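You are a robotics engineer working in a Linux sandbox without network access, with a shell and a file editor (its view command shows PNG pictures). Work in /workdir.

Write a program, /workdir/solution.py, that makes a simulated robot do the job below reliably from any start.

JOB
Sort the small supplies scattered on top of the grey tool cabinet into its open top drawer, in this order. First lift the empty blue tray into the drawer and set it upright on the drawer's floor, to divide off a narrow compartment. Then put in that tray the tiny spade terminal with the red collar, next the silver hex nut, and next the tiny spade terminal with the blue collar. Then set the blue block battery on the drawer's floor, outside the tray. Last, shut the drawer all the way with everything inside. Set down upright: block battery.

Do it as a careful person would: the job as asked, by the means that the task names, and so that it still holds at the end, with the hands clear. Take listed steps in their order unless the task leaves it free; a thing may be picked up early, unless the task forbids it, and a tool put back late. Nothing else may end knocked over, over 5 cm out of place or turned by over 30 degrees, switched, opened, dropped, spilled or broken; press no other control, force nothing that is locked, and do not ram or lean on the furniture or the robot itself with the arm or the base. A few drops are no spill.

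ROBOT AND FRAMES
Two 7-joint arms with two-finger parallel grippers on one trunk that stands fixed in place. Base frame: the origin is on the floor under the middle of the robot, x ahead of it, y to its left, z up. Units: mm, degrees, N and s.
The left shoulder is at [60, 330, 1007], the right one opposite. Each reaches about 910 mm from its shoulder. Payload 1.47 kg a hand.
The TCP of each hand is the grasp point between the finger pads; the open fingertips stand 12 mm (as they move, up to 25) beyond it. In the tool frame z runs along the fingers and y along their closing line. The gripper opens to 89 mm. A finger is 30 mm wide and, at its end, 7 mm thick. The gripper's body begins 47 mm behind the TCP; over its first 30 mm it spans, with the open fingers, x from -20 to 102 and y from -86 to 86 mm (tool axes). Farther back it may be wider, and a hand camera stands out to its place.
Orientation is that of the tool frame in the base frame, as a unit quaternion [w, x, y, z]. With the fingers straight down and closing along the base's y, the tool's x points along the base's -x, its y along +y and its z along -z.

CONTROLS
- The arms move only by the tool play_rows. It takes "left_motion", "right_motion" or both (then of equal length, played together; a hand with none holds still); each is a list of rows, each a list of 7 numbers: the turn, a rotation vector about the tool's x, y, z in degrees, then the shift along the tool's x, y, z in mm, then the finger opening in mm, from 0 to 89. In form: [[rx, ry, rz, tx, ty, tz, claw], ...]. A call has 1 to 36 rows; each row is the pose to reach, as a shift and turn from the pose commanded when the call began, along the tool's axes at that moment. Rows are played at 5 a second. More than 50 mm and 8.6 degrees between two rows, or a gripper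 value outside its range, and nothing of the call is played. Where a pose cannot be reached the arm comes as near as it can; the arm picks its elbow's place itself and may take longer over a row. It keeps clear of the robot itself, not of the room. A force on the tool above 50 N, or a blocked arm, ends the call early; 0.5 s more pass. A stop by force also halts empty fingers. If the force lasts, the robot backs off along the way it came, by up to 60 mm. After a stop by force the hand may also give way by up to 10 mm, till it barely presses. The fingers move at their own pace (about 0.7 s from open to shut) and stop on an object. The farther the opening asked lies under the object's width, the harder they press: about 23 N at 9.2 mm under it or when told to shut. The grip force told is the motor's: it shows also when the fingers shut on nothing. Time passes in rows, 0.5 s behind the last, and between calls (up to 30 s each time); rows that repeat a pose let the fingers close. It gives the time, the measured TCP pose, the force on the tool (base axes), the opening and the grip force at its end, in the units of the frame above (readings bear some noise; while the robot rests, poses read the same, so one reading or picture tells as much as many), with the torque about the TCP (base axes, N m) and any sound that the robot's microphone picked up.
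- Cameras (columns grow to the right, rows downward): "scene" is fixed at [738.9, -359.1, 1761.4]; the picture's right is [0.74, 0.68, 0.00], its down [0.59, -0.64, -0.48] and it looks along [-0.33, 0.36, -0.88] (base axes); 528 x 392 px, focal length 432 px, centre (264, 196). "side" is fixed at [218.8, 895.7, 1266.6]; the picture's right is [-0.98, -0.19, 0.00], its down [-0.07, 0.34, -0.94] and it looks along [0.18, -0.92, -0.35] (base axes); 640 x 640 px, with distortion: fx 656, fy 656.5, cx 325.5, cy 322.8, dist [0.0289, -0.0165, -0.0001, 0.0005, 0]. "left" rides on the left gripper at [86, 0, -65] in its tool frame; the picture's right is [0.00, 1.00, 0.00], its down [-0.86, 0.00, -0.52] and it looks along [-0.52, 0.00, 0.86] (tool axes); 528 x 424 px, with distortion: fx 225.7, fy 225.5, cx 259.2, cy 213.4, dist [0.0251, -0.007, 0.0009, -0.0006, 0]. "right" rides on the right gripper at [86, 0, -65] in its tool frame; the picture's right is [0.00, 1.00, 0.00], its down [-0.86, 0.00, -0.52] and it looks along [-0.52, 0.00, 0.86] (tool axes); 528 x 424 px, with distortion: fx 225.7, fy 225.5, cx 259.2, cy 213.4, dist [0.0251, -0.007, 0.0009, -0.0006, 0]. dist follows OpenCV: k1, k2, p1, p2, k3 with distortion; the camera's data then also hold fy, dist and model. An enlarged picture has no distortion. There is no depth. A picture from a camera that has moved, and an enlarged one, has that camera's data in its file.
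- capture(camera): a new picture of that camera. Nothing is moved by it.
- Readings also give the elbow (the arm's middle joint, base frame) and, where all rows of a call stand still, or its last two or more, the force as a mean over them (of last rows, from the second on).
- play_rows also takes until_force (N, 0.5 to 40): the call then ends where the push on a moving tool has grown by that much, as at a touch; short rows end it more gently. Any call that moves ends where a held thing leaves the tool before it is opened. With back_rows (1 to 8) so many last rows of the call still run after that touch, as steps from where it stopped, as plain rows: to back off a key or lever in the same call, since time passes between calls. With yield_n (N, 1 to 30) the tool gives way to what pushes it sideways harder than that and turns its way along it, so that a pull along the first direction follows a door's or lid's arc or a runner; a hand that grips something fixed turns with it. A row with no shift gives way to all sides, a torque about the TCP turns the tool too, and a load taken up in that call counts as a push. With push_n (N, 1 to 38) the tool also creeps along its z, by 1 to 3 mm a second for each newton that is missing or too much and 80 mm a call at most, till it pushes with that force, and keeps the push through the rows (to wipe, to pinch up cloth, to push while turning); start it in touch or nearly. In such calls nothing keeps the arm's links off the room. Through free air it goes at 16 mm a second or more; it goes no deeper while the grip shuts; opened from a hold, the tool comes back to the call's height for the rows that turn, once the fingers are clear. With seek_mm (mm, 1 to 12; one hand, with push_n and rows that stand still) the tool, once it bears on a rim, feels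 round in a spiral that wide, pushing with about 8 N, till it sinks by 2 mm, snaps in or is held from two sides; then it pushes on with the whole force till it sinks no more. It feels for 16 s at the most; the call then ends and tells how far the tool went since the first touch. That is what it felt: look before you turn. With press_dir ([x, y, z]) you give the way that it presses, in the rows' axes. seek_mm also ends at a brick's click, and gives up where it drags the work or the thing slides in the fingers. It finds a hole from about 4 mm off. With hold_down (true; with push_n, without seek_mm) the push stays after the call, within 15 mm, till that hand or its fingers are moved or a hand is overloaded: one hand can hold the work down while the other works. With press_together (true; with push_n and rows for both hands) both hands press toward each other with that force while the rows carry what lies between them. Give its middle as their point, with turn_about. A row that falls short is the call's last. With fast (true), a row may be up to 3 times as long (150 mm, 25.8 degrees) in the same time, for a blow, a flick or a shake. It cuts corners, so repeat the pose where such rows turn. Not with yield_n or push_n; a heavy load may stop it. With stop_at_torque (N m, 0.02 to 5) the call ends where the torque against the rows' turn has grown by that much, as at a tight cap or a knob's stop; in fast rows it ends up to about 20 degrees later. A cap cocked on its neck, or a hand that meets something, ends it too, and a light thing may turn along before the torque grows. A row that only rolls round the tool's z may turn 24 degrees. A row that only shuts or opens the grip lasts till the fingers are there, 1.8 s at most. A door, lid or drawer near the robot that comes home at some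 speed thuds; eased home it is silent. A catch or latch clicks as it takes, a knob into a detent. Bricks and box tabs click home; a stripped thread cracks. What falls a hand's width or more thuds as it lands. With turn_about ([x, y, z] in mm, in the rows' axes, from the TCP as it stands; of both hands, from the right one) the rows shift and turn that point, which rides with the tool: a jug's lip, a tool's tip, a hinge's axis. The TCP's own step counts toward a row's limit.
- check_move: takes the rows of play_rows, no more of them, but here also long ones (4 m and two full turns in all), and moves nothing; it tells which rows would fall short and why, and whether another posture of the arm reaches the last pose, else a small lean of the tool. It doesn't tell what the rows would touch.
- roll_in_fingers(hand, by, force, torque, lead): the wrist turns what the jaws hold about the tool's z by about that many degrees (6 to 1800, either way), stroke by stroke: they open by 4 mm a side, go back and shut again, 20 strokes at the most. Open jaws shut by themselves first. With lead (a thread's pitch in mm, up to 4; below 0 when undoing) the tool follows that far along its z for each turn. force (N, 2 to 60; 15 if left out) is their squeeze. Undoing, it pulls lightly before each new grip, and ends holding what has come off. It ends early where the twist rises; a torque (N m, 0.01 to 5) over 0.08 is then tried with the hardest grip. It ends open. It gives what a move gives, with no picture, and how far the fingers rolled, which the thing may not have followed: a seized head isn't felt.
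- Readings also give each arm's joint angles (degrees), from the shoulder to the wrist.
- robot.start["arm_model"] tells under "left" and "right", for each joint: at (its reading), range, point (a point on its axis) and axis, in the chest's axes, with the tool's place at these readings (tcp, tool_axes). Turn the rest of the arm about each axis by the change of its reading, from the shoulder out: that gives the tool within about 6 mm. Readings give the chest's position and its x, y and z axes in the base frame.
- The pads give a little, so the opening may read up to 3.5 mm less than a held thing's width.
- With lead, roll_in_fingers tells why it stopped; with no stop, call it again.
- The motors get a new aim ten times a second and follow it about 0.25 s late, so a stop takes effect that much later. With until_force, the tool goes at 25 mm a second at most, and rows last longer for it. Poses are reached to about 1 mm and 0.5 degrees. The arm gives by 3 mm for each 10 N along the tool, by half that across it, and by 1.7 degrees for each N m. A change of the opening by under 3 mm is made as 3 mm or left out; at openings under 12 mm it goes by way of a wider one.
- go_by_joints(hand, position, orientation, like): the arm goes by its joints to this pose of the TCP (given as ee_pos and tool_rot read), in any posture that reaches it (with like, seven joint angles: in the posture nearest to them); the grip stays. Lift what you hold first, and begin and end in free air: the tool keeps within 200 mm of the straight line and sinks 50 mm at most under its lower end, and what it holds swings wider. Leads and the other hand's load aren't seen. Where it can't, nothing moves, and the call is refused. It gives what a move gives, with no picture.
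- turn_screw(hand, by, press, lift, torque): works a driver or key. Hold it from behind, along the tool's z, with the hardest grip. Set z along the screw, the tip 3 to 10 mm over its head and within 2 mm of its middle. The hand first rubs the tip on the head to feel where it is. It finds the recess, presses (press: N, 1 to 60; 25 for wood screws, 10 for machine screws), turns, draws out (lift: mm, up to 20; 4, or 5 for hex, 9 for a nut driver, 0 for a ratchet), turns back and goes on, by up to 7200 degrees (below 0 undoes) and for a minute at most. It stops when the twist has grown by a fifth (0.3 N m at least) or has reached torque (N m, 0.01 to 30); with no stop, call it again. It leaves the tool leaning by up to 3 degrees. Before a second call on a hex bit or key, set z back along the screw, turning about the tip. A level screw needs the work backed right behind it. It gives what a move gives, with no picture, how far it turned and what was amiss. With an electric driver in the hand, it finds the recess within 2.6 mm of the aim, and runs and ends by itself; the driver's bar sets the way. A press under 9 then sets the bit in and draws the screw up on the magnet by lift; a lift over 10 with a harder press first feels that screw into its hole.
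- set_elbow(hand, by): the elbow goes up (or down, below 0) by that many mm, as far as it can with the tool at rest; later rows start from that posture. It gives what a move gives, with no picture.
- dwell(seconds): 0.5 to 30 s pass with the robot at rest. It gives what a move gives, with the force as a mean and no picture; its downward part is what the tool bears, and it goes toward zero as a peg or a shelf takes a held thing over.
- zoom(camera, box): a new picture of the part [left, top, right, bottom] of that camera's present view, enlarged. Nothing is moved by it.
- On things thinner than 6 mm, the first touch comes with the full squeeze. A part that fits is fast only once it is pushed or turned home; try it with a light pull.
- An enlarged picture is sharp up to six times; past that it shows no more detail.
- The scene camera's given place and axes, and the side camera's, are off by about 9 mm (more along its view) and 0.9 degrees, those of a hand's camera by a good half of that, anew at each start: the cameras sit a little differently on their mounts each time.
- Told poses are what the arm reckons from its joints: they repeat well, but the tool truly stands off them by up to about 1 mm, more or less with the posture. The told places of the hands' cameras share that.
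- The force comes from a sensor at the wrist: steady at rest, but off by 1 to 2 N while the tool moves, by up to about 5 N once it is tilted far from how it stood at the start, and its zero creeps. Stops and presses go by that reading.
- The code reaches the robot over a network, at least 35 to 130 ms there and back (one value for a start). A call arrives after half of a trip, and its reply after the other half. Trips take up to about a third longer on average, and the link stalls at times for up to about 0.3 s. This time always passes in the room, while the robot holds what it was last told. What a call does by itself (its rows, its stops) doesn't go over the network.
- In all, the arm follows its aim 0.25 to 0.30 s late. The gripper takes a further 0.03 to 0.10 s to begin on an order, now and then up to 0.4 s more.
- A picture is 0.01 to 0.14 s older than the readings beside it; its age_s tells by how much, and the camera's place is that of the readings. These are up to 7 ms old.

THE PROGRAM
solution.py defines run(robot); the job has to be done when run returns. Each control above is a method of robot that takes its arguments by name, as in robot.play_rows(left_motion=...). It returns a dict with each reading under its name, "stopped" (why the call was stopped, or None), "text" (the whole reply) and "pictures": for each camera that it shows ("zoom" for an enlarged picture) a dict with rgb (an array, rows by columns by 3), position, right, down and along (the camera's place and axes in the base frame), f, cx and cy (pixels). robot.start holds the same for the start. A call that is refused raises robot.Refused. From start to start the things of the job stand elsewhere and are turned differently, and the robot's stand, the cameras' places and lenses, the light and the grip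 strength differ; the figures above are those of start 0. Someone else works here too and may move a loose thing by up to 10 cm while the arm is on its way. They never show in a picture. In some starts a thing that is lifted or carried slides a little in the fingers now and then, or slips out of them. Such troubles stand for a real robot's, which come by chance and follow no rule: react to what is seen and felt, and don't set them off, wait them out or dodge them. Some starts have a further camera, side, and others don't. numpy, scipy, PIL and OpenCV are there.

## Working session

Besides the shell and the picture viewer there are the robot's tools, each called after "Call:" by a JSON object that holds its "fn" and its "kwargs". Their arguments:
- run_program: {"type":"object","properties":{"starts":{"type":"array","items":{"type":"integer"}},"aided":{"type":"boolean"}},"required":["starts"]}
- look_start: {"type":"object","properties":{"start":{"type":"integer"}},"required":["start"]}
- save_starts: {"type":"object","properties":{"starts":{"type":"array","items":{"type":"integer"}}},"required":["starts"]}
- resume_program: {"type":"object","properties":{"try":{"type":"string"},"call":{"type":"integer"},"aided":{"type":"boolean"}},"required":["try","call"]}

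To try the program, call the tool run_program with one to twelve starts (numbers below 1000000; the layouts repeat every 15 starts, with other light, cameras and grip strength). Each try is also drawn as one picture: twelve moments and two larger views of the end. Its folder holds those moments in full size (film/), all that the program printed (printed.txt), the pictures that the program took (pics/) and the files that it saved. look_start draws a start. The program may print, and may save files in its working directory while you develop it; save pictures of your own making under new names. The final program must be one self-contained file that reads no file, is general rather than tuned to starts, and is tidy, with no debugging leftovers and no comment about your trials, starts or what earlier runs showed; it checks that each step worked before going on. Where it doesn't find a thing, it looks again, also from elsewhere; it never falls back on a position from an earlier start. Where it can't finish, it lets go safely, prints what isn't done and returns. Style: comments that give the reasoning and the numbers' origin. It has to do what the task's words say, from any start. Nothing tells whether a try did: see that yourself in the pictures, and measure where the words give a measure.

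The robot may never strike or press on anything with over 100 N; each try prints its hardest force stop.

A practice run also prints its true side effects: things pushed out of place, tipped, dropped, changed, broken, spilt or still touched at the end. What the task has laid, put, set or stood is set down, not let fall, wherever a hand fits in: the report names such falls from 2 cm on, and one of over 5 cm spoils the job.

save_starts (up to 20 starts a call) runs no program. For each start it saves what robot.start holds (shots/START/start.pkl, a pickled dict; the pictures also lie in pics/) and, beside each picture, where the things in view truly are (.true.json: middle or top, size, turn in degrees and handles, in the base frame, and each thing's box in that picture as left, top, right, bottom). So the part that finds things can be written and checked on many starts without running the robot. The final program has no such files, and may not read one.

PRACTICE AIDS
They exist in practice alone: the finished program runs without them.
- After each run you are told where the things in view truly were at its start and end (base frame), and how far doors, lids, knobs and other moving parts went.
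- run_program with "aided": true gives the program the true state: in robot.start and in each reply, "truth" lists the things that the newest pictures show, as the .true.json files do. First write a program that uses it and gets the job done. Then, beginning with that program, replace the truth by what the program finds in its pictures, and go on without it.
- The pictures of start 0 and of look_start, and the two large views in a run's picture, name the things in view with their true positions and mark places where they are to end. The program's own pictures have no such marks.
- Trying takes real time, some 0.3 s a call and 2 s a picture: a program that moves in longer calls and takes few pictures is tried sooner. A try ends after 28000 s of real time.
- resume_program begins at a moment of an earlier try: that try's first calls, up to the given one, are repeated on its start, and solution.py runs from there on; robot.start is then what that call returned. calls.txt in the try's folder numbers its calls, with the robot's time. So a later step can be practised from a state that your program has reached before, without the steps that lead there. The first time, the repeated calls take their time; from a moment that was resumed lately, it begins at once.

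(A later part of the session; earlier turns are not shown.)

```bash
cd /workdir && sed -n 210,520p src/p6_job.py
```

```text
    # -- the lie of the land ---------------------------------------------------
    def survey_top(self, shift):
        """Three overlapping views by each hand of the space before it, with the wrist turned
        differently for each.  From 280 mm up a view spans 650 x 400 mm."""
        views = {}
        for name in sorted(SIDE, key=lambda name: self.arms[name] is not self.busy):
            arm, side = self.use(self.arms[name]), SIDE[name]
            y = 50 + side * (190 - abs(shift))
            views[name] = [self.view_from(arm, (540 + shift, y, TOP + 280), -90 * side),
                           self.view_from(arm, (700 + shift, y - 20 * side, TOP + 280), 0),
                           self.view_from(arm, (600 + shift, y, TOP + 230), 55 * side, 12)]
        self.top_views = views["left"] + views["right"]
        return views

    def get_bearings(self, attempt):
        """Calibrate the hand cameras; find the cabinet, its drawer and the tools in it."""
        agreeing = [calibrate(views) for views in self.survey_top(SURVEY_SHIFTS[attempt]).values()]
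        cabinet = self.cabinet = find_cabinet(self.top_views)
        if min(agreeing) < 40 or cabinet is None:
            raise Mishap("the cabinet's top wasn't made out")
        # Three views take in all of the drawer's open part.  The left arm has room to fold for them.
        left = self.use(self.arms["left"])
        views = [self.view_from(left, cabinet.world(-90.0, v, TOP + 200), cabinet.yaw - 90) for v in (170, 0, -170)]
        refine_front(views, cabinet)
        cabinet.panel = find_panel(views, cabinet)
        if cabinet.panel is None:
            raise Mishap("the open drawer wasn't made out")
        x, y = cabinet.origin
        self.grid = Grid(x - 340, x + 540, y - 440, y + 440, 2.0)
        self.tools = drawer_clutter(views, cabinet, self.grid)
        # The wall is 500 mm from the cabinet's middle; the elbow's housing takes 60 of them.
        self.arms["right"].least_elbow_y = y - 500 + 60 + 15
        self.park()
        return True

    def relief(self, without, under_top=False):
        """The furniture, the tools in the drawer, and what has been put there."""
        cabinet, xy = self.cabinet, self.grid.xy
        floor = np.maximum(self.tools, FLOOR)
        for kind, thing in self.placed.items():
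            if kind != without and not (without == "tray" and kind in SMALL_PARTS):
                floor[thing.covers(xy, 0.5)] = thing.z + thing.size[2]
                if kind == "tray":
                    floor[thing.covers(xy, -TRAY_WALL - 0.5)] = FLOOR + TRAY_FLOOR
        u, v = cabinet.local(xy)
        heights = np.zeros(self.grid.shape)
        wide = np.abs(v) < CABINET_WIDTH / 2
        heights[wide & (u > cabinet.panel - PANEL_THICK - HANDLE_OUT) & (u <= 0)] = PANEL_TOP
        heights[wide & (u > 0) & (u < CABINET_DEPTH)] = RIM_TOP
        heights[cabinet.on_mat(xy)] = TOP
        # Tools more than 100 mm under the top were never in sight.
        beneath = np.where(cabinet.in_drawer(xy, beyond=cabinet.panel + 280), floor, heights)
        return Relief(self.grid, np.where(cabinet.in_drawer(xy), floor, heights), beneath if under_top else None)

    # -- finding ---------------------------------------------------------------
    def ground(self, view, z, margin=0.0):
        """A test of which points are bare mat, or bare drawer floor in that view's sight."""
        if z == TOP:
            return lambda xy: self.cabinet.on_mat(xy, margin)
        tools = Relief(self.grid, np.minimum(self.tools, FLOOR))
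        return lambda xy: self.cabinet.floor_in_sight(view, xy, margin) & (tools.room(np.zeros((1, 3)), shifts=xy) > -3)

    def sightings(self, kind):
        """Places where the survey's views show that thing, the best agreed first."""
        x, y = self.cabinet.origin
        grid = Grid(x - 30, x + 490, y - 370, y + 370, 1.0)
        seen = [thing for view in self.top_views
                for thing in find(kind, view, grid, TOP, self.cabinet.on_mat, kind in self.last_place)]
        near = 5.0 if kind in SMALL_PARTS else 15.0

        def support(thing):
            return sum(np.exp(3 * other.score) for other in (thing, *seen)
                       if np.linalg.norm(other.xy - thing.xy) < near)

        places = []
        for thing in sorted(seen, key=support, reverse=True):
            if all(np.linalg.norm(thing.xy - other.xy) > 20 for other in places):
                places.append(thing)
        return places

    def sight(self, kind, arm, view, guess, within):
        """The thing as the present view, enlarged, shows it near the guess; or None."""
        radius = within + {"tray": 90, "battery": 45}.get(kind, 24)
        close = arm.look_closely(view, np.array([*guess.xy, guess.z]), radius)
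        grid = Grid.around(guess.xy, radius + 10, 0.25 if radius < 40 else 0.5)
        found = []
        for z in {guess.z} if within < 50 else (TOP, FLOOR + TRAY_FLOOR * (kind in SMALL_PARTS)):
            # Parts of the tools can pass for the small things, but none for the tray.
            likely = self.cabinet.in_drawer if kind == "tray" and z < TOP else self.ground(view, z)
            found += find(kind, close, grid, z, lambda xy: np.linalg.norm(xy - guess.xy) < within and likely(xy),
                          kind in self.last_place)
        thing = max(found, key=lambda thing: thing.score, default=None)
        return thing if thing and thing.score > SURE[kind] else None

    def follow_tray(self, arm, view):
        """Bring the tray's place in the drawer up to date, if this view shows it.  True if it has moved."""
        before = self.placed["tray"]
        now = self.sight("tray", arm, view, before, 110) or before
        shift = np.linalg.norm(now.xy - before.xy) + abs(wrap(now.yaw - before.yaw, 180))
        # A corner alone fits a tray that is turned either way, so a big change has to fit clearly better.
        if shift > 10 and overlap(view, now) < overlap(view, before) + 0.08:
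            return False
        self.placed["tray"] = now
        return shift > 7

    def guesses(self, kind):
        """Where to look, the likeliest first.  When the old pictures are used up, new ones are taken."""
        if kind in self.last_place:
            yield from [self.last_place[kind]] * 2
        else:
            yield from self.sightings(kind)[:2]
        for shift in SURVEY_SHIFTS[1:]:
            if kind in self.last_place:     # it has been in the hand, so it may lie in the drawer
                # Each look searches 120 mm round its place, so these cover the floor to well under the top.
                places = [self.cabinet.world(u, v) for u in (self.cabinet.panel + 75, 5.0) for v in (-210, -70, 70, 210)]
                places.sort(key=lambda xy: np.linalg.norm(xy - self.last_place[kind].xy))
                yield from (Thing(xy, FLOOR, 0.0, NUT) for xy in places)
            self.survey_top(shift)
            yield from self.sightings(kind)[:3]

    def arm_for(self, place):
        """On the top, the nearer arm.  Over the drawer, the left one, which has room for its elbow."""
        if place.z < TOP:
            return self.arms["left"]
        return min(self.arms.values(), key=lambda arm: arm.distance(place.xy))

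    def locate(self, kind):
        """The thing as seen from above, and that view."""
        # Glare or a finger may hide it from one place and not from another.
        for guess, aside in zip(self.guesses(kind), cycle((0.0, 60.0, -60.0))):
            arm = self.arm_for(guess)
            view = self.view_over(arm, guess, aside)
            thing = self.sight(kind, arm, view, guess, 15)
            # It may have bounced or been moved by up to 10 cm; then this very view shows it.
            nearby = None if thing else self.sight(kind, arm, view, guess, 120)
            if nearby:
                arm = self.arm_for(nearby)
                view = self.view_over(arm, nearby, aside / 2)
                thing = self.sight(kind, arm, view, nearby, 15)
            if not thing:
                continue
            if thing.z < TOP and kind != "tray":
                self.follow_tray(arm, view)
                thing.z = FLOOR + TRAY_FLOOR * bool(self.placed["tray"].covers(thing.xy, -TRAY_WALL))
            self.last_place[kind] = thing
            return thing, view
        raise GiveUp(f"the {kind} wasn't found")

    def is_stowed(self, kind, thing):
        if kind in SMALL_PARTS:
            return thing.z == FLOOR + TRAY_FLOOR
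        # Resting on the floor alone: not on a tool or on the tray's wall.
        return thing.z == FLOOR and not thing.toppled and self.relief(kind).room(thing.sole()) > -2

    # -- picking up --------------------------------------------------------------
    def stigma(self, pose):
        """What it costs to try again a pose that has failed."""
        return 12 * sum(np.linalg.norm(pose.position - other.position) < 7 and abs(wrap(pose.yaw - other.yaw)) < 8
                        for other in self.failed)

    def approach(self, arm, grasp, thing):
        """The way down: from carrying height to a last look, to just over the thing, to the grasp."""
        clear = grasp.pose.moved((min(thing.size[2], 28) + 2) * UP)
        return [arm.drawn_in(clear.at_height(CARRY_HEIGHT)), arm.drawn_in(clear.moved(25 * UP)), clear, grasp.pose]

    def plan_grasp(self, kind, arm, thing, view):
        """The best grasp that this arm can make, or None."""
        grid = Grid.around(thing.xy, 130, 1.0)
        marks, _ = sharp_things(view, grid, thing.z, self.ground(view, thing.z, 4.0)(grid.xy), 0.07)
        # Seen from above, a thing's top spreads beyond its foot.
        marks &= ~thing.covers(grid.xy, {"tray": 12, "battery": 8}.get(kind, 4))
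        neighbours, relief = Relief(grid, np.where(marks, thing.z + 45, 0.0)), self.relief(kind)
        best = None
        for grasp in sorted(grasps_for(kind, thing), key=lambda grasp: grasp.cost):
            if best and grasp.cost > best.cost:
                break
            pose = grasp.pose = arm.unwound(grasp.pose)
            room = relief.hand_room(pose, grasp.opening) if arm.can_take(pose) else 0
            if room < 0.5:
                continue
            # The furniture is certain; a mark in the picture may be only a shadow.
            crowding = np.clip(7 - neighbours.hand_room(pose, grasp.opening), 0, 12)
            grasp.cost += (2.0 * max(6 - room, 0) + 1.2 * crowding
                           + 0.01 * abs(pose.yaw - arm.azimuth(pose.position)) + self.stigma(pose))
            if best is None or grasp.cost < best.cost:
                way = self.approach(arm, grasp, thing)
                if arm.can_take(way[2]) and arm.can_go(*way):
                    best = grasp
        return best

    def choose_grasp(self, kind, thing, view):
        """An arm and its grasp, if any: the arm that has just looked, unless the other can do clearly better."""
        choices = []
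        for arm in sorted(self.arms.values(), key=lambda arm: arm is not self.busy):
            grasp = self.plan_grasp(kind, arm, thing, view)
            if grasp:
                choices.append((grasp.cost + 4 * len(choices), arm, grasp))
                if grasp.cost < 6:
                    break
        return min(choices, key=lambda choice: choice[0], default=(0, None, None))[1:]

    def confirm(self, thing, seen):
        """A thing may have been moved while the hand was on its way.  But a tall neighbour can also
        hide it from beside the fingers: that is so if it was missed before and still lies there."""
        if not seen and (self.missed is None or np.linalg.norm(thing.xy - self.missed) > 3):
            self.missed = thing.xy
            raise Mishap("it is no longer where it was seen")

    def pick_up(self, kind, thing, arm, grasp):
        above, hover, clear, pose = self.approach(self.use(arm), grasp, thing)
        self.failed.append(pose)
        arm.move(above, opening=grasp.opening)
        self.lower(arm, hover)
        again = self.sight(kind, arm, arm.look(), thing, 8)
        self.confirm(thing, again is not None)
        # The arm's own reckoning of its height can be 3 mm out, so the ground is found by touch.
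        if kind in SMALL_PARTS:
            pose = pose.moved([*((again or thing).xy - thing.xy), 0])
            self.lower(arm, pose.moved(7 * UP))
            if not arm.feel(pose.moved(-7 * UP), 2.5, speed=8):
                raise Mishap("the fingertips didn't meet the ground")
            # The tips draw back a little as they shut; the arm's give keeps them on the ground.
            arm.move(arm.pose.moved(-(0.8 + 7 * sine(pose.roll)) * UP))
        else:
            self.lower(arm, clear)
            if arm.feel(pose, 4.0, speed=15):
                arm.move(arm.pose.moved(2 * UP))
            self.confirm(thing, overlap(arm.look(), thing) > (0.6 if kind == "tray" else 0.45))
        arm.grip(0)
        middle = (thing.middle - pose.position) @ pose.axes
        if kind == "tray":      # the pinch has laid its wall flat between the fingers
            pose = replace(pose, roll=0.0)
            middle = (thing.middle - pose.position) @ pose.axes
            to_wall = min((TRAY[:2] - TRAY_WALL) / 2, key=lambda half: abs(half - abs(middle[1])))
            middle[1] = np.sign(middle[1]) * to_wall
        self.hold = Hold(kind, thing, grasp, middle, pose.axes.T @ thing.axes)
        arm.move(clear, hover, speed=60)
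        self.check_hold(arm)
        self.failed.pop()
        if thing.z == TOP:
            self.clearings.append(thing.xy)

    def is_holding(self, arm):
        if self.hold is None:
            return False
        # The tray's wall is 3 mm thick, a terminal's blade 7 wide.
        return arm.width > (12 if self.hold.kind == "battery" else 1.0)

    def check_hold(self, arm):
        if not self.is_holding(arm):
            raise Mishap("it isn't in the fingers")

    # -- getting at what has fallen into the drawer ----------------------------------
    def draw_out(self):
        """Open the drawer wider, by pushing on its front from inside.  False if there is no room for that."""
        cabinet, inward = self.cabinet, heading(self.cabinet.yaw)
        # The arms' columns are 100 mm thick, and the pull keeps 15 mm from them.
        column = max(cabinet.local(arm.shoulder)[0] for arm in self.arms.values()) + 50
        travel = cabinet.panel - PANEL_THICK - HANDLE_OUT - 15 - column
        if travel < 15:
            return False
        arm, start = self.use(self.arms["left"]), self.fingers_at(cabinet.panel + 15 + 12)
        arm.move(start.at_height(CARRY_HEIGHT), opening=6)
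        self.lower(arm, start)
        arm.feel(start.moved(-(12 + travel) * inward), 15.0)
        arm.move(arm.pose.moved(12 * inward), speed=50)
        self.rise(arm)
        panel = find_panel([self.view_from(arm, cabinet.world(-110.0, 0.0, TOP + 200), cabinet.yaw - 90)], cabinet)
        if panel is None or not 5 < cabinet.panel - panel < travel + 10:
            raise GiveUp("the drawer didn't come out as far as it was pushed")
        # Everything in it has come along.
        shift, cabinet.panel = (panel - cabinet.panel) * inward[:2], panel
        self.tools = np.roll(self.tools, np.round(shift / self.grid.cell).astype(int), (0, 1))
        for things in (self.placed, self.last_place):
            things.update({kind: replace(thing, xy=thing.xy + shift) for kind, thing in things.items() if thing.z < TOP})
        return True

    def plan_rake(self, kind, thing):
        """The arm, start pose and stroke that bring the thing to where an upright hand has more room; or None."""
        from_above, sideways = self.relief(kind), self.relief(kind, under_top=True)
        lengths, over = np.arange(0.0, 125.0, 4), (thing.size[2] + 4) * UP
        upright = [Pose(np.array([*thing.xy, 0]), yaw).tips_at(thing.z + 0.3, 36) for yaw in range(0, 360, 30)]

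        @lru_cache(maxsize=None)
        def gains(way):
            """How much room is won by each length of stroke; none from where the thing would run into something."""
            shifts = np.outer(lengths, way)
            room = np.minimum(np.max([from_above.hand_room(pose, 36, shifts) for pose in upright], axis=0), 10)
            free = sideways.room(thing.sole(), shifts=shifts)
            return (room - room[0]) * np.logical_and.accumulate(free > min(free[0], 0) - 1)

        ranked = []
        for pose, way, cost in rakes(thing, sideways):
            gain, shifts = gains(tuple(way[:2].round(6))), np.outer(lengths, way[:2])
            if gain.max() < 4 or sideways.hand_room(pose, 0) < 1:
                continue
            # The hand comes down at the stroke's end and goes in over the thing.
            room = np.minimum.accumulate(np.minimum(*(sideways.hand_room(pose.moved(rise), 0, shifts)
                                                      for rise in (0 * UP, over))))
            room = np.minimum(room, from_above.hand_room(pose, 0, shifts))
            merits = np.where((room >= 1) & (gain >= 4), gain + np.minimum(room, 5) - 0.04 * lengths, -np.inf)
            if np.isfinite(merits.max()):
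                ranked.append((merits.max() - cost - self.stigma(pose), pose, lengths[merits.argmax()] * way))
        ranked.sort(key=lambda item: -item[0])
        for (_, pose, stroke), arm in product(ranked[:150], self.arms.values()):
            start = arm.unwound(pose)
            end = start.moved(stroke)
            if arm.can_take(start) and arm.can_go(arm.drawn_in(end.at_height(CARRY_HEIGHT)), end, start):
                return arm, start, stroke
        return None
```

```bash
cd /workdir && cat src/p4_things.py; cat dev/build.sh; ls dev; ls runs | tail -20
```

```text
# ---------------------------------------------------------------------------
# The things
# ---------------------------------------------------------------------------
@dataclass
class Thing:
    xy: np.ndarray
    z: float            # the surface it rests on
    yaw: float          # of its long side; toward a terminal's blade or a lying battery's snaps
    size: np.ndarray    # length, width and height as it lies
    score: float = 0.0  # of a sighting: higher is surer

    @property
    def middle(self):
        return np.array([*self.xy, self.z + self.size[2] / 2])

    @property
    def toppled(self):
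        return self.size[0] == BATTERY[2]

    @property
    def axes(self):
        """Its own axes, whose z is up when it stands as it should."""
        if not self.toppled:
            return turn("z", self.yaw)
        return turn("z", self.yaw) @ turn("y", 90) @ turn("z", 90 if self.size[1] > self.size[2] else 0)

    def covers(self, xy, margin=0.0):
        """Which of these points lie under it, grown by the margin."""
        local = (xy - self.xy) @ turn("z", self.yaw)[:2, :2]
        return (np.abs(local) < self.size[:2] / 2 + margin).all(-1)

    def sole(self):
        """Points all over its underside, but for the corners, which are round."""
        half = self.size[:2] / 2
        spread = np.reshape(np.meshgrid(*(np.linspace(-h, h, 2 + int(h / 2)) for h in half)), (2, -1)).T
        spread = spread[np.abs(spread).sum(1) < half.sum() - half.min() / 7]
        return np.column_stack([self.xy + spread @ turn("z", self.yaw)[:2, :2].T, np.full(len(spread), self.z + 1)])


DIRECTIONS = np.array([heading(angle)[:2] for angle in np.arange(0, 360, 7.5)])
BATTERY_LYING = (BATTERY[[2, 0, 1]], BATTERY[[2, 1, 0]])
# A sighting from close by has to score this much.
SURE = {"tray": -0.8, "battery": -0.6, "red terminal": 0.5, "blue terminal": 0.55, "nut": 0.6}


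def redness(rgb):
    other = rgb[..., 1:].max(-1)
    return (rgb[..., 0] - other) / (rgb[..., 0] + other + 20)


def blueness(rgb):
    return (rgb[..., 2] - rgb[..., 0]) / (rgb[..., 2] + rgb[..., 0] + 20)


def lightness(level):
    """Steps in this count alike in shade and in glare, where the camera squeezes them together."""
    return np.log((level + 10) / (290 - np.minimum(level, 260)))


def ground_level(image, grid, width=30.0):
    """The plain ground under things much smaller than that width."""
    step = max(1, int(round(1 / grid.cell)))
    coarse = np.clip(image[::step, ::step], 0, 255).astype(np.uint8)
    level = cv2.medianBlur(coarse, int(width / (step * grid.cell)) | 1)
    return cv2.resize(level, image.shape[1::-1]).astype(np.float32)


def fit_box(eye, outline, cut, z, size, radius):
    """Fit a round-cornered box that stands at height z to its outline in plan.  Both are
    compared by how far they reach in each direction; points marked `cut` lie at the
    edge of sight and don't count."""
    reach = outline @ DIRECTIONS.T
    usable = reach.max(0) > np.max(reach[cut], axis=0, initial=-np.inf) + 0.5
    if usable.mean() < 0.5:
        return None
    directions, reach = DIRECTIONS[usable], reach.max(0)[usable]
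    gain = (eye[2] - z) / (eye[2] - z - size[2])    # the top is nearer to the eye
    eye_reach = directions @ eye[:2]

    def misses(pose):
        sides = np.abs(directions @ turn("z", pose[2])[:2, :2]) @ (size[:2] / 2 - radius)
        foot = directions @ pose[:2] + sides + radius
        return np.maximum(foot, eye_reach + gain * (foot - eye_reach)) + pose[3] - reach

    # The fourth unknown is the millimetre or so that blur adds to or takes from the outline.
    best = min((least_squares(misses, [*outline.mean(0), yaw, 0.0], loss="cauchy", f_scale=1.0,
                              bounds=([-np.inf] * 3 + [-1.5], [np.inf] * 3 + [1.5]))
                for yaw in (0, 45, 90, 135)), key=lambda fit: fit.cost)
    misfit = np.percentile(np.abs(best.fun), 75)
    return Thing(best.x[:2], z, wrap(best.x[2], 180), size, usable.mean() - misfit)


def find_boxes(kind, view, grid, z):
    """The tray or the battery: blue patches of the right area that a box of its size fits."""
    rgb, seen = view.plan(grid, z)
    colour = blueness(blur(rgb, 0.5 / grid.cell))
    inner = morph(np.pad(seen, 1), cv2.MORPH_ERODE, 2 / grid.cell)[1:-1, 1:-1]
    if kind == "tray":
        shapes, radius, areas, worst = [TRAY], 11.0, (4000, 25000), 2.5
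    else:
        shapes, radius, areas, worst = [BATTERY, *BATTERY_LYING], 2.5, (220, 3500), 2.0
    found = []
    # A wall nearby mirrors some of the blue, and glare can wash most of it out of a level face.
    for threshold in (0.24, 0.16, 0.08):
        blue = morph((colour > threshold) & seen, cv2.MORPH_CLOSE, 1 / grid.cell)
        if kind == "tray":      # part it from slimmer blue things that touch its outline
            blue = cv2.fillPoly(blue.astype(np.uint8), outlines(blue), 1) > 0
            blue &= morph(blue | ~seen, cv2.MORPH_OPEN, 9 / grid.cell)
        for contour in outlines(blue):
            if not areas[0] < cv2.contourArea(contour) * grid.cell ** 2 < areas[1]:
                continue
            cols, rows = contour[:, 0].T
            fits = [fit_box(view.place, grid.world(rows, cols), ~inner[rows, cols], z, size, radius)
                    for size in shapes]
            fit = max(filter(None, fits), key=lambda thing: thing.score, default=None)
            if fit and fit.score > 1 - worst:
                found.append(toward_snaps(fit, view) if fit.toppled else fit)
    return found


def overlap(view, thing):
    """How well the picture's blue matches that box, from 0 to 1.  It works with little of it in sight."""
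    def shape(margin):
        half = thing.size / 2 + margin
        mask = np.zeros(view.rgb.shape[:2], np.uint8)
        outline = view.pixel(thing.middle + corners(-half, half) @ turn("z", thing.yaw).T)
        return cv2.fillConvexPoly(mask, cv2.convexHull(outline.astype(np.int32)), 1) & view.unhidden() > 0

    blue = (blueness(view.rgb * view.camera.gains) > 0.1) & shape(np.array([8, 8, 0]))
    return (blue & shape(0)).sum() / max((blue | shape(0)).sum(), 1)


def toward_snaps(battery, view):
    """The lying battery, its yaw toward the end where the snaps stand out by 3 mm.  They are pale
    or dark with what they mirror, but their edges always break up the plain ground there."""
    light = lightness(blur(view.rgb[..., 0].astype(np.float32), 0.7))
    half = battery.size[1] / 2 - 1.5
    along, across = np.meshgrid([23.7, 24.3, 24.9], np.arange(-half, half, 1.0), indexing="ij")

    def roughness(end):
        # The upper snap's axis lies about 7 mm under the top face.
        line = np.dstack([along, across, np.full_like(along, battery.size[2] / 2 - 7)])
        steps = np.diff(view.sample(light, end.middle + line @ turn("z", end.yaw).T)[0])
        return np.abs(steps - steps.mean(1, keepdims=True)).mean()

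    return max(battery, replace(battery, yaw=battery.yaw + 180), key=roughness)


def find_terminals(kind, view, grid, z):
    """A coloured collar, about 11 x 5 mm, with the pale blade on one end of it."""
    rgb, seen = view.plan(grid, z + 2.5)
    rgb = blur(rgb, 0.3 / grid.cell)
    ground = ground_level(rgb, grid)
    if kind == "red terminal":
        colour = redness(rgb)
    else:
        colour = blueness(rgb) - np.maximum(blueness(ground) - 0.05, 0)
    pale = np.clip((lightness(rgb.min(2)) - lightness(ground.min(2)) - 0.35) / 0.7, 0, 1) * seen
    inner = morph(seen, cv2.MORPH_ERODE, 2 / grid.cell)
    found = []
    for rows, cols in blobs(morph((colour > 0.13) & seen, cv2.MORPH_CLOSE, 1 / grid.cell)):
        points = grid.world(rows, cols)
        collar = points.mean(0)
        if not (12 < len(rows) * grid.cell ** 2 < 150 and np.ptp(points, axis=0).max() < 20
                and inner[rows, cols].all()):
            continue
        # The blade's middle lies 11 mm from the collar's, on the collar's long axis.
        axis = np.linalg.svd(points - collar, full_matrices=False)[2][0]
        offsets = grid.xy - collar
        blades = []
        for way in (axis, -axis):
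            near = np.linalg.norm(offsets - 11 * way, axis=2) < 7
            metal = pale[near].sum() * grid.cell ** 2
            # A blade ends 17 mm from the collar's middle; a pale tool beside it goes on.
            beyond = pale[np.linalg.norm(offsets - 22 * way, axis=2) < 3]
            blades.append((min(metal, 40 + metal / 20) - 25 * beyond.sum() / max(len(beyond), 1),
                           metal, pale[near] @ offsets[near] + 1e-3 * way))
        _, metal, way = max(blades, key=lambda blade: blade[0])
        way = way / np.linalg.norm(way) if metal > 8 else axis * np.sign(way @ axis)
        found.append(Thing(collar + 5.5 * way, z, np.degrees(np.arctan2(way[1], way[0])), TERMINAL,
                           np.percentile(colour[rows, cols], 80) + min(metal / 40, 1) / 2))
    return found


def find_nuts(view, grid, z):
    """A pale ring (10 mm across the flats, 5 mm bore) with plain ground all round it."""
    rgb, seen = view.plan(grid, z + 5)
    light = lightness(blur(rgb[..., 0], 0.3 / grid.cell))   # red: blue ground is dark in it

    def circle(image, radius, every):
        """The image at that distance from each cell, for each direction."""
        return np.array([cv2.warpAffine(image, np.array([[1, 0, way[1]], [0, 1, way[0]]]), grid.shape[::-1],
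                                        flags=cv2.INTER_LINEAR | cv2.WARP_INVERSE_MAP,
                                        borderMode=cv2.BORDER_REPLICATE)
                         for way in DIRECTIONS[::every] * radius / grid.cell])

    ring, outside = circle(light, 3.9, 4), circle(light, 9.0, 4)
    # A low quantile over the directions: a blade or a letter is pale only on some sides.
    stands_out = np.sort(ring - outside, axis=0)[2]
    hollow = np.sort(ring, axis=0)[2:].mean(0) - blur(light, 0.6 / grid.cell)
    # A nut's face is evenly pale, unlike a round button with a paler letter on it.
    uneven = cv2.dilate(light, disc(6 / grid.cell)) - np.sort(ring, axis=0)[2]
    score = np.minimum(stands_out - 0.6 * uneven, 3 * hollow + 0.05)
    score *= morph(seen, cv2.MORPH_ERODE, 8 / grid.cell)
    # The battery's snaps are rings too, but on blue that the ground further out lacks.
    blue = blueness(rgb)
    score[blur(blue, 5 / grid.cell) - ground_level(100 + 100 * blue, grid, 60) / 100 + 1 > 0.08] = 0
    found = []
    peaks = (score > 0.12) & (score == cv2.dilate(score, disc(6 / grid.cell)))
    for row, col in zip(*np.nonzero(peaks)):
        # The score has a flat top, so its middle is taken.
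        near = (np.linalg.norm(grid.xy - grid.xy[row, col], axis=2) < 2.5) & (score > 0.5 * score[row, col])
        found.append(Thing(grid.xy[near].mean(0), z, 0.0, NUT, float(score[row, col])))
    return found


def find_nuts_on_edge(view, grid, z):
    """A colourless mark of 11 x 6 mm with plain ground all round it, and no collar.  The nut's sides
    mirror, so they may be paler or darker than that ground; but they are never as white as glare."""
    rgb, seen = view.plan(grid, z + 7)
    rgb = blur(rgb, 0.4 / grid.cell)
    ground, blue = ground_level(rgb, grid), blueness(rgb)
    tint = blue - blueness(ground)
    colour = np.maximum(redness(rgb), np.minimum(tint, blue))
    by_light = np.abs(lightness(rgb[..., 0]) - lightness(ground[..., 0])) + 3 * np.abs(tint)
    by_colour = 8 * (0.17 - blue)   # in the shade of the tray's wall, only the want of blue tells
    found = []
    for contrast in (by_light, by_colour):
        for mark in blobs(morph(contrast > 0.55, cv2.MORPH_CLOSE, 2 / grid.cell)):
            xy, sides, _ = cv2.minAreaRect(grid.world(*mark).astype(np.float32))
            width, length = sorted(sides)
            if not (5 < width < 9 and max(9, 1.3 * width) < length < 14.5 and rgb[mark].mean() < 225):
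                continue
            distance = np.linalg.norm(grid.xy - xy, axis=2)
            around = (distance > 9) & (distance < 13)
            if (seen[around].all() and np.percentile(contrast[around], 90) < 0.3
                    and np.percentile(contrast[mark], 80) > 0.9 and np.percentile(colour[distance < 13], 97) < 0.12):
                found.append(Thing(np.array(xy), z, 0.0, NUT, SURE["nut"] + 0.05))    # any clear ring beats it
    return found


def find(kind, view, grid, z, region, may_have_fallen):
    """Every likely sighting of that thing on the surface at z, where region(xy) holds."""
    if kind in ("tray", "battery"):
        found = find_boxes(kind, view, grid, z)
    elif kind == "nut":
        found = find_nuts(view, grid, z) + (find_nuts_on_edge(view, grid, z) if may_have_fallen else [])
    else:
        found = find_terminals(kind, view, grid, z)
    return sorted((thing for thing in found if region(thing.xy)), key=lambda thing: -thing.score)
#!/bin/bash
cd /workdir; if [ "$1" = final ]; then cat src/p*.py > solution.py; else cat src/p*.py dev/hook.py $1 > solution.py; fi; python3 -c "import ast;ast.parse(open('solution.py').read())"
a.png
b.png
base.py
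bat.pkl
build.sh
drop.sh
drop2.sh
drops.py
e1.py
e2.py
e3.py
ed.py
edge.sh
edge_cands.pkl
fake.py
full.sh
hook.py
lib.py
m_left0.png
m_left1.png
m_right0.png
m_right1.png
m_scene0.png
m_scene1.png
m_side.png
mm.py
mont.py
mont2.py
pm.py
pv.py
scores.py
sumry.py
t1.py
t_cab.py
t_cal.py
t_cover.py
t_dbg.py
t_e3.py
t_e4.py
t_e5.py
t_e6.py
t_edge_nut.py
t_edge_nut2.py
t_find.py
t_height.py
t_ik.py
t_map.py
t_plan.py
t_rake.py
t_rake2.py
t_rake3.py
t_shut.py
t_sight.py
t_snaps.py
t_snaps2.py
t_survey.py
t_term.py
t_tray.py
truth.py
v.png
v1.png
x.py
x_button.py
x_drop.py
x_drop2.py
x_edge.py
x_elbow.py
x_full.py
x_resume.py
x_t1.py
027_start34
027_start35
027_start36
027_start44
027_start50
028_start31
028_start35
028_start36
028_start37
028_start38
028_start50
029_start33
029_start39
029_start40
029_start43
029_start45
030_start34
030_start41
030_start42
030_start46
```

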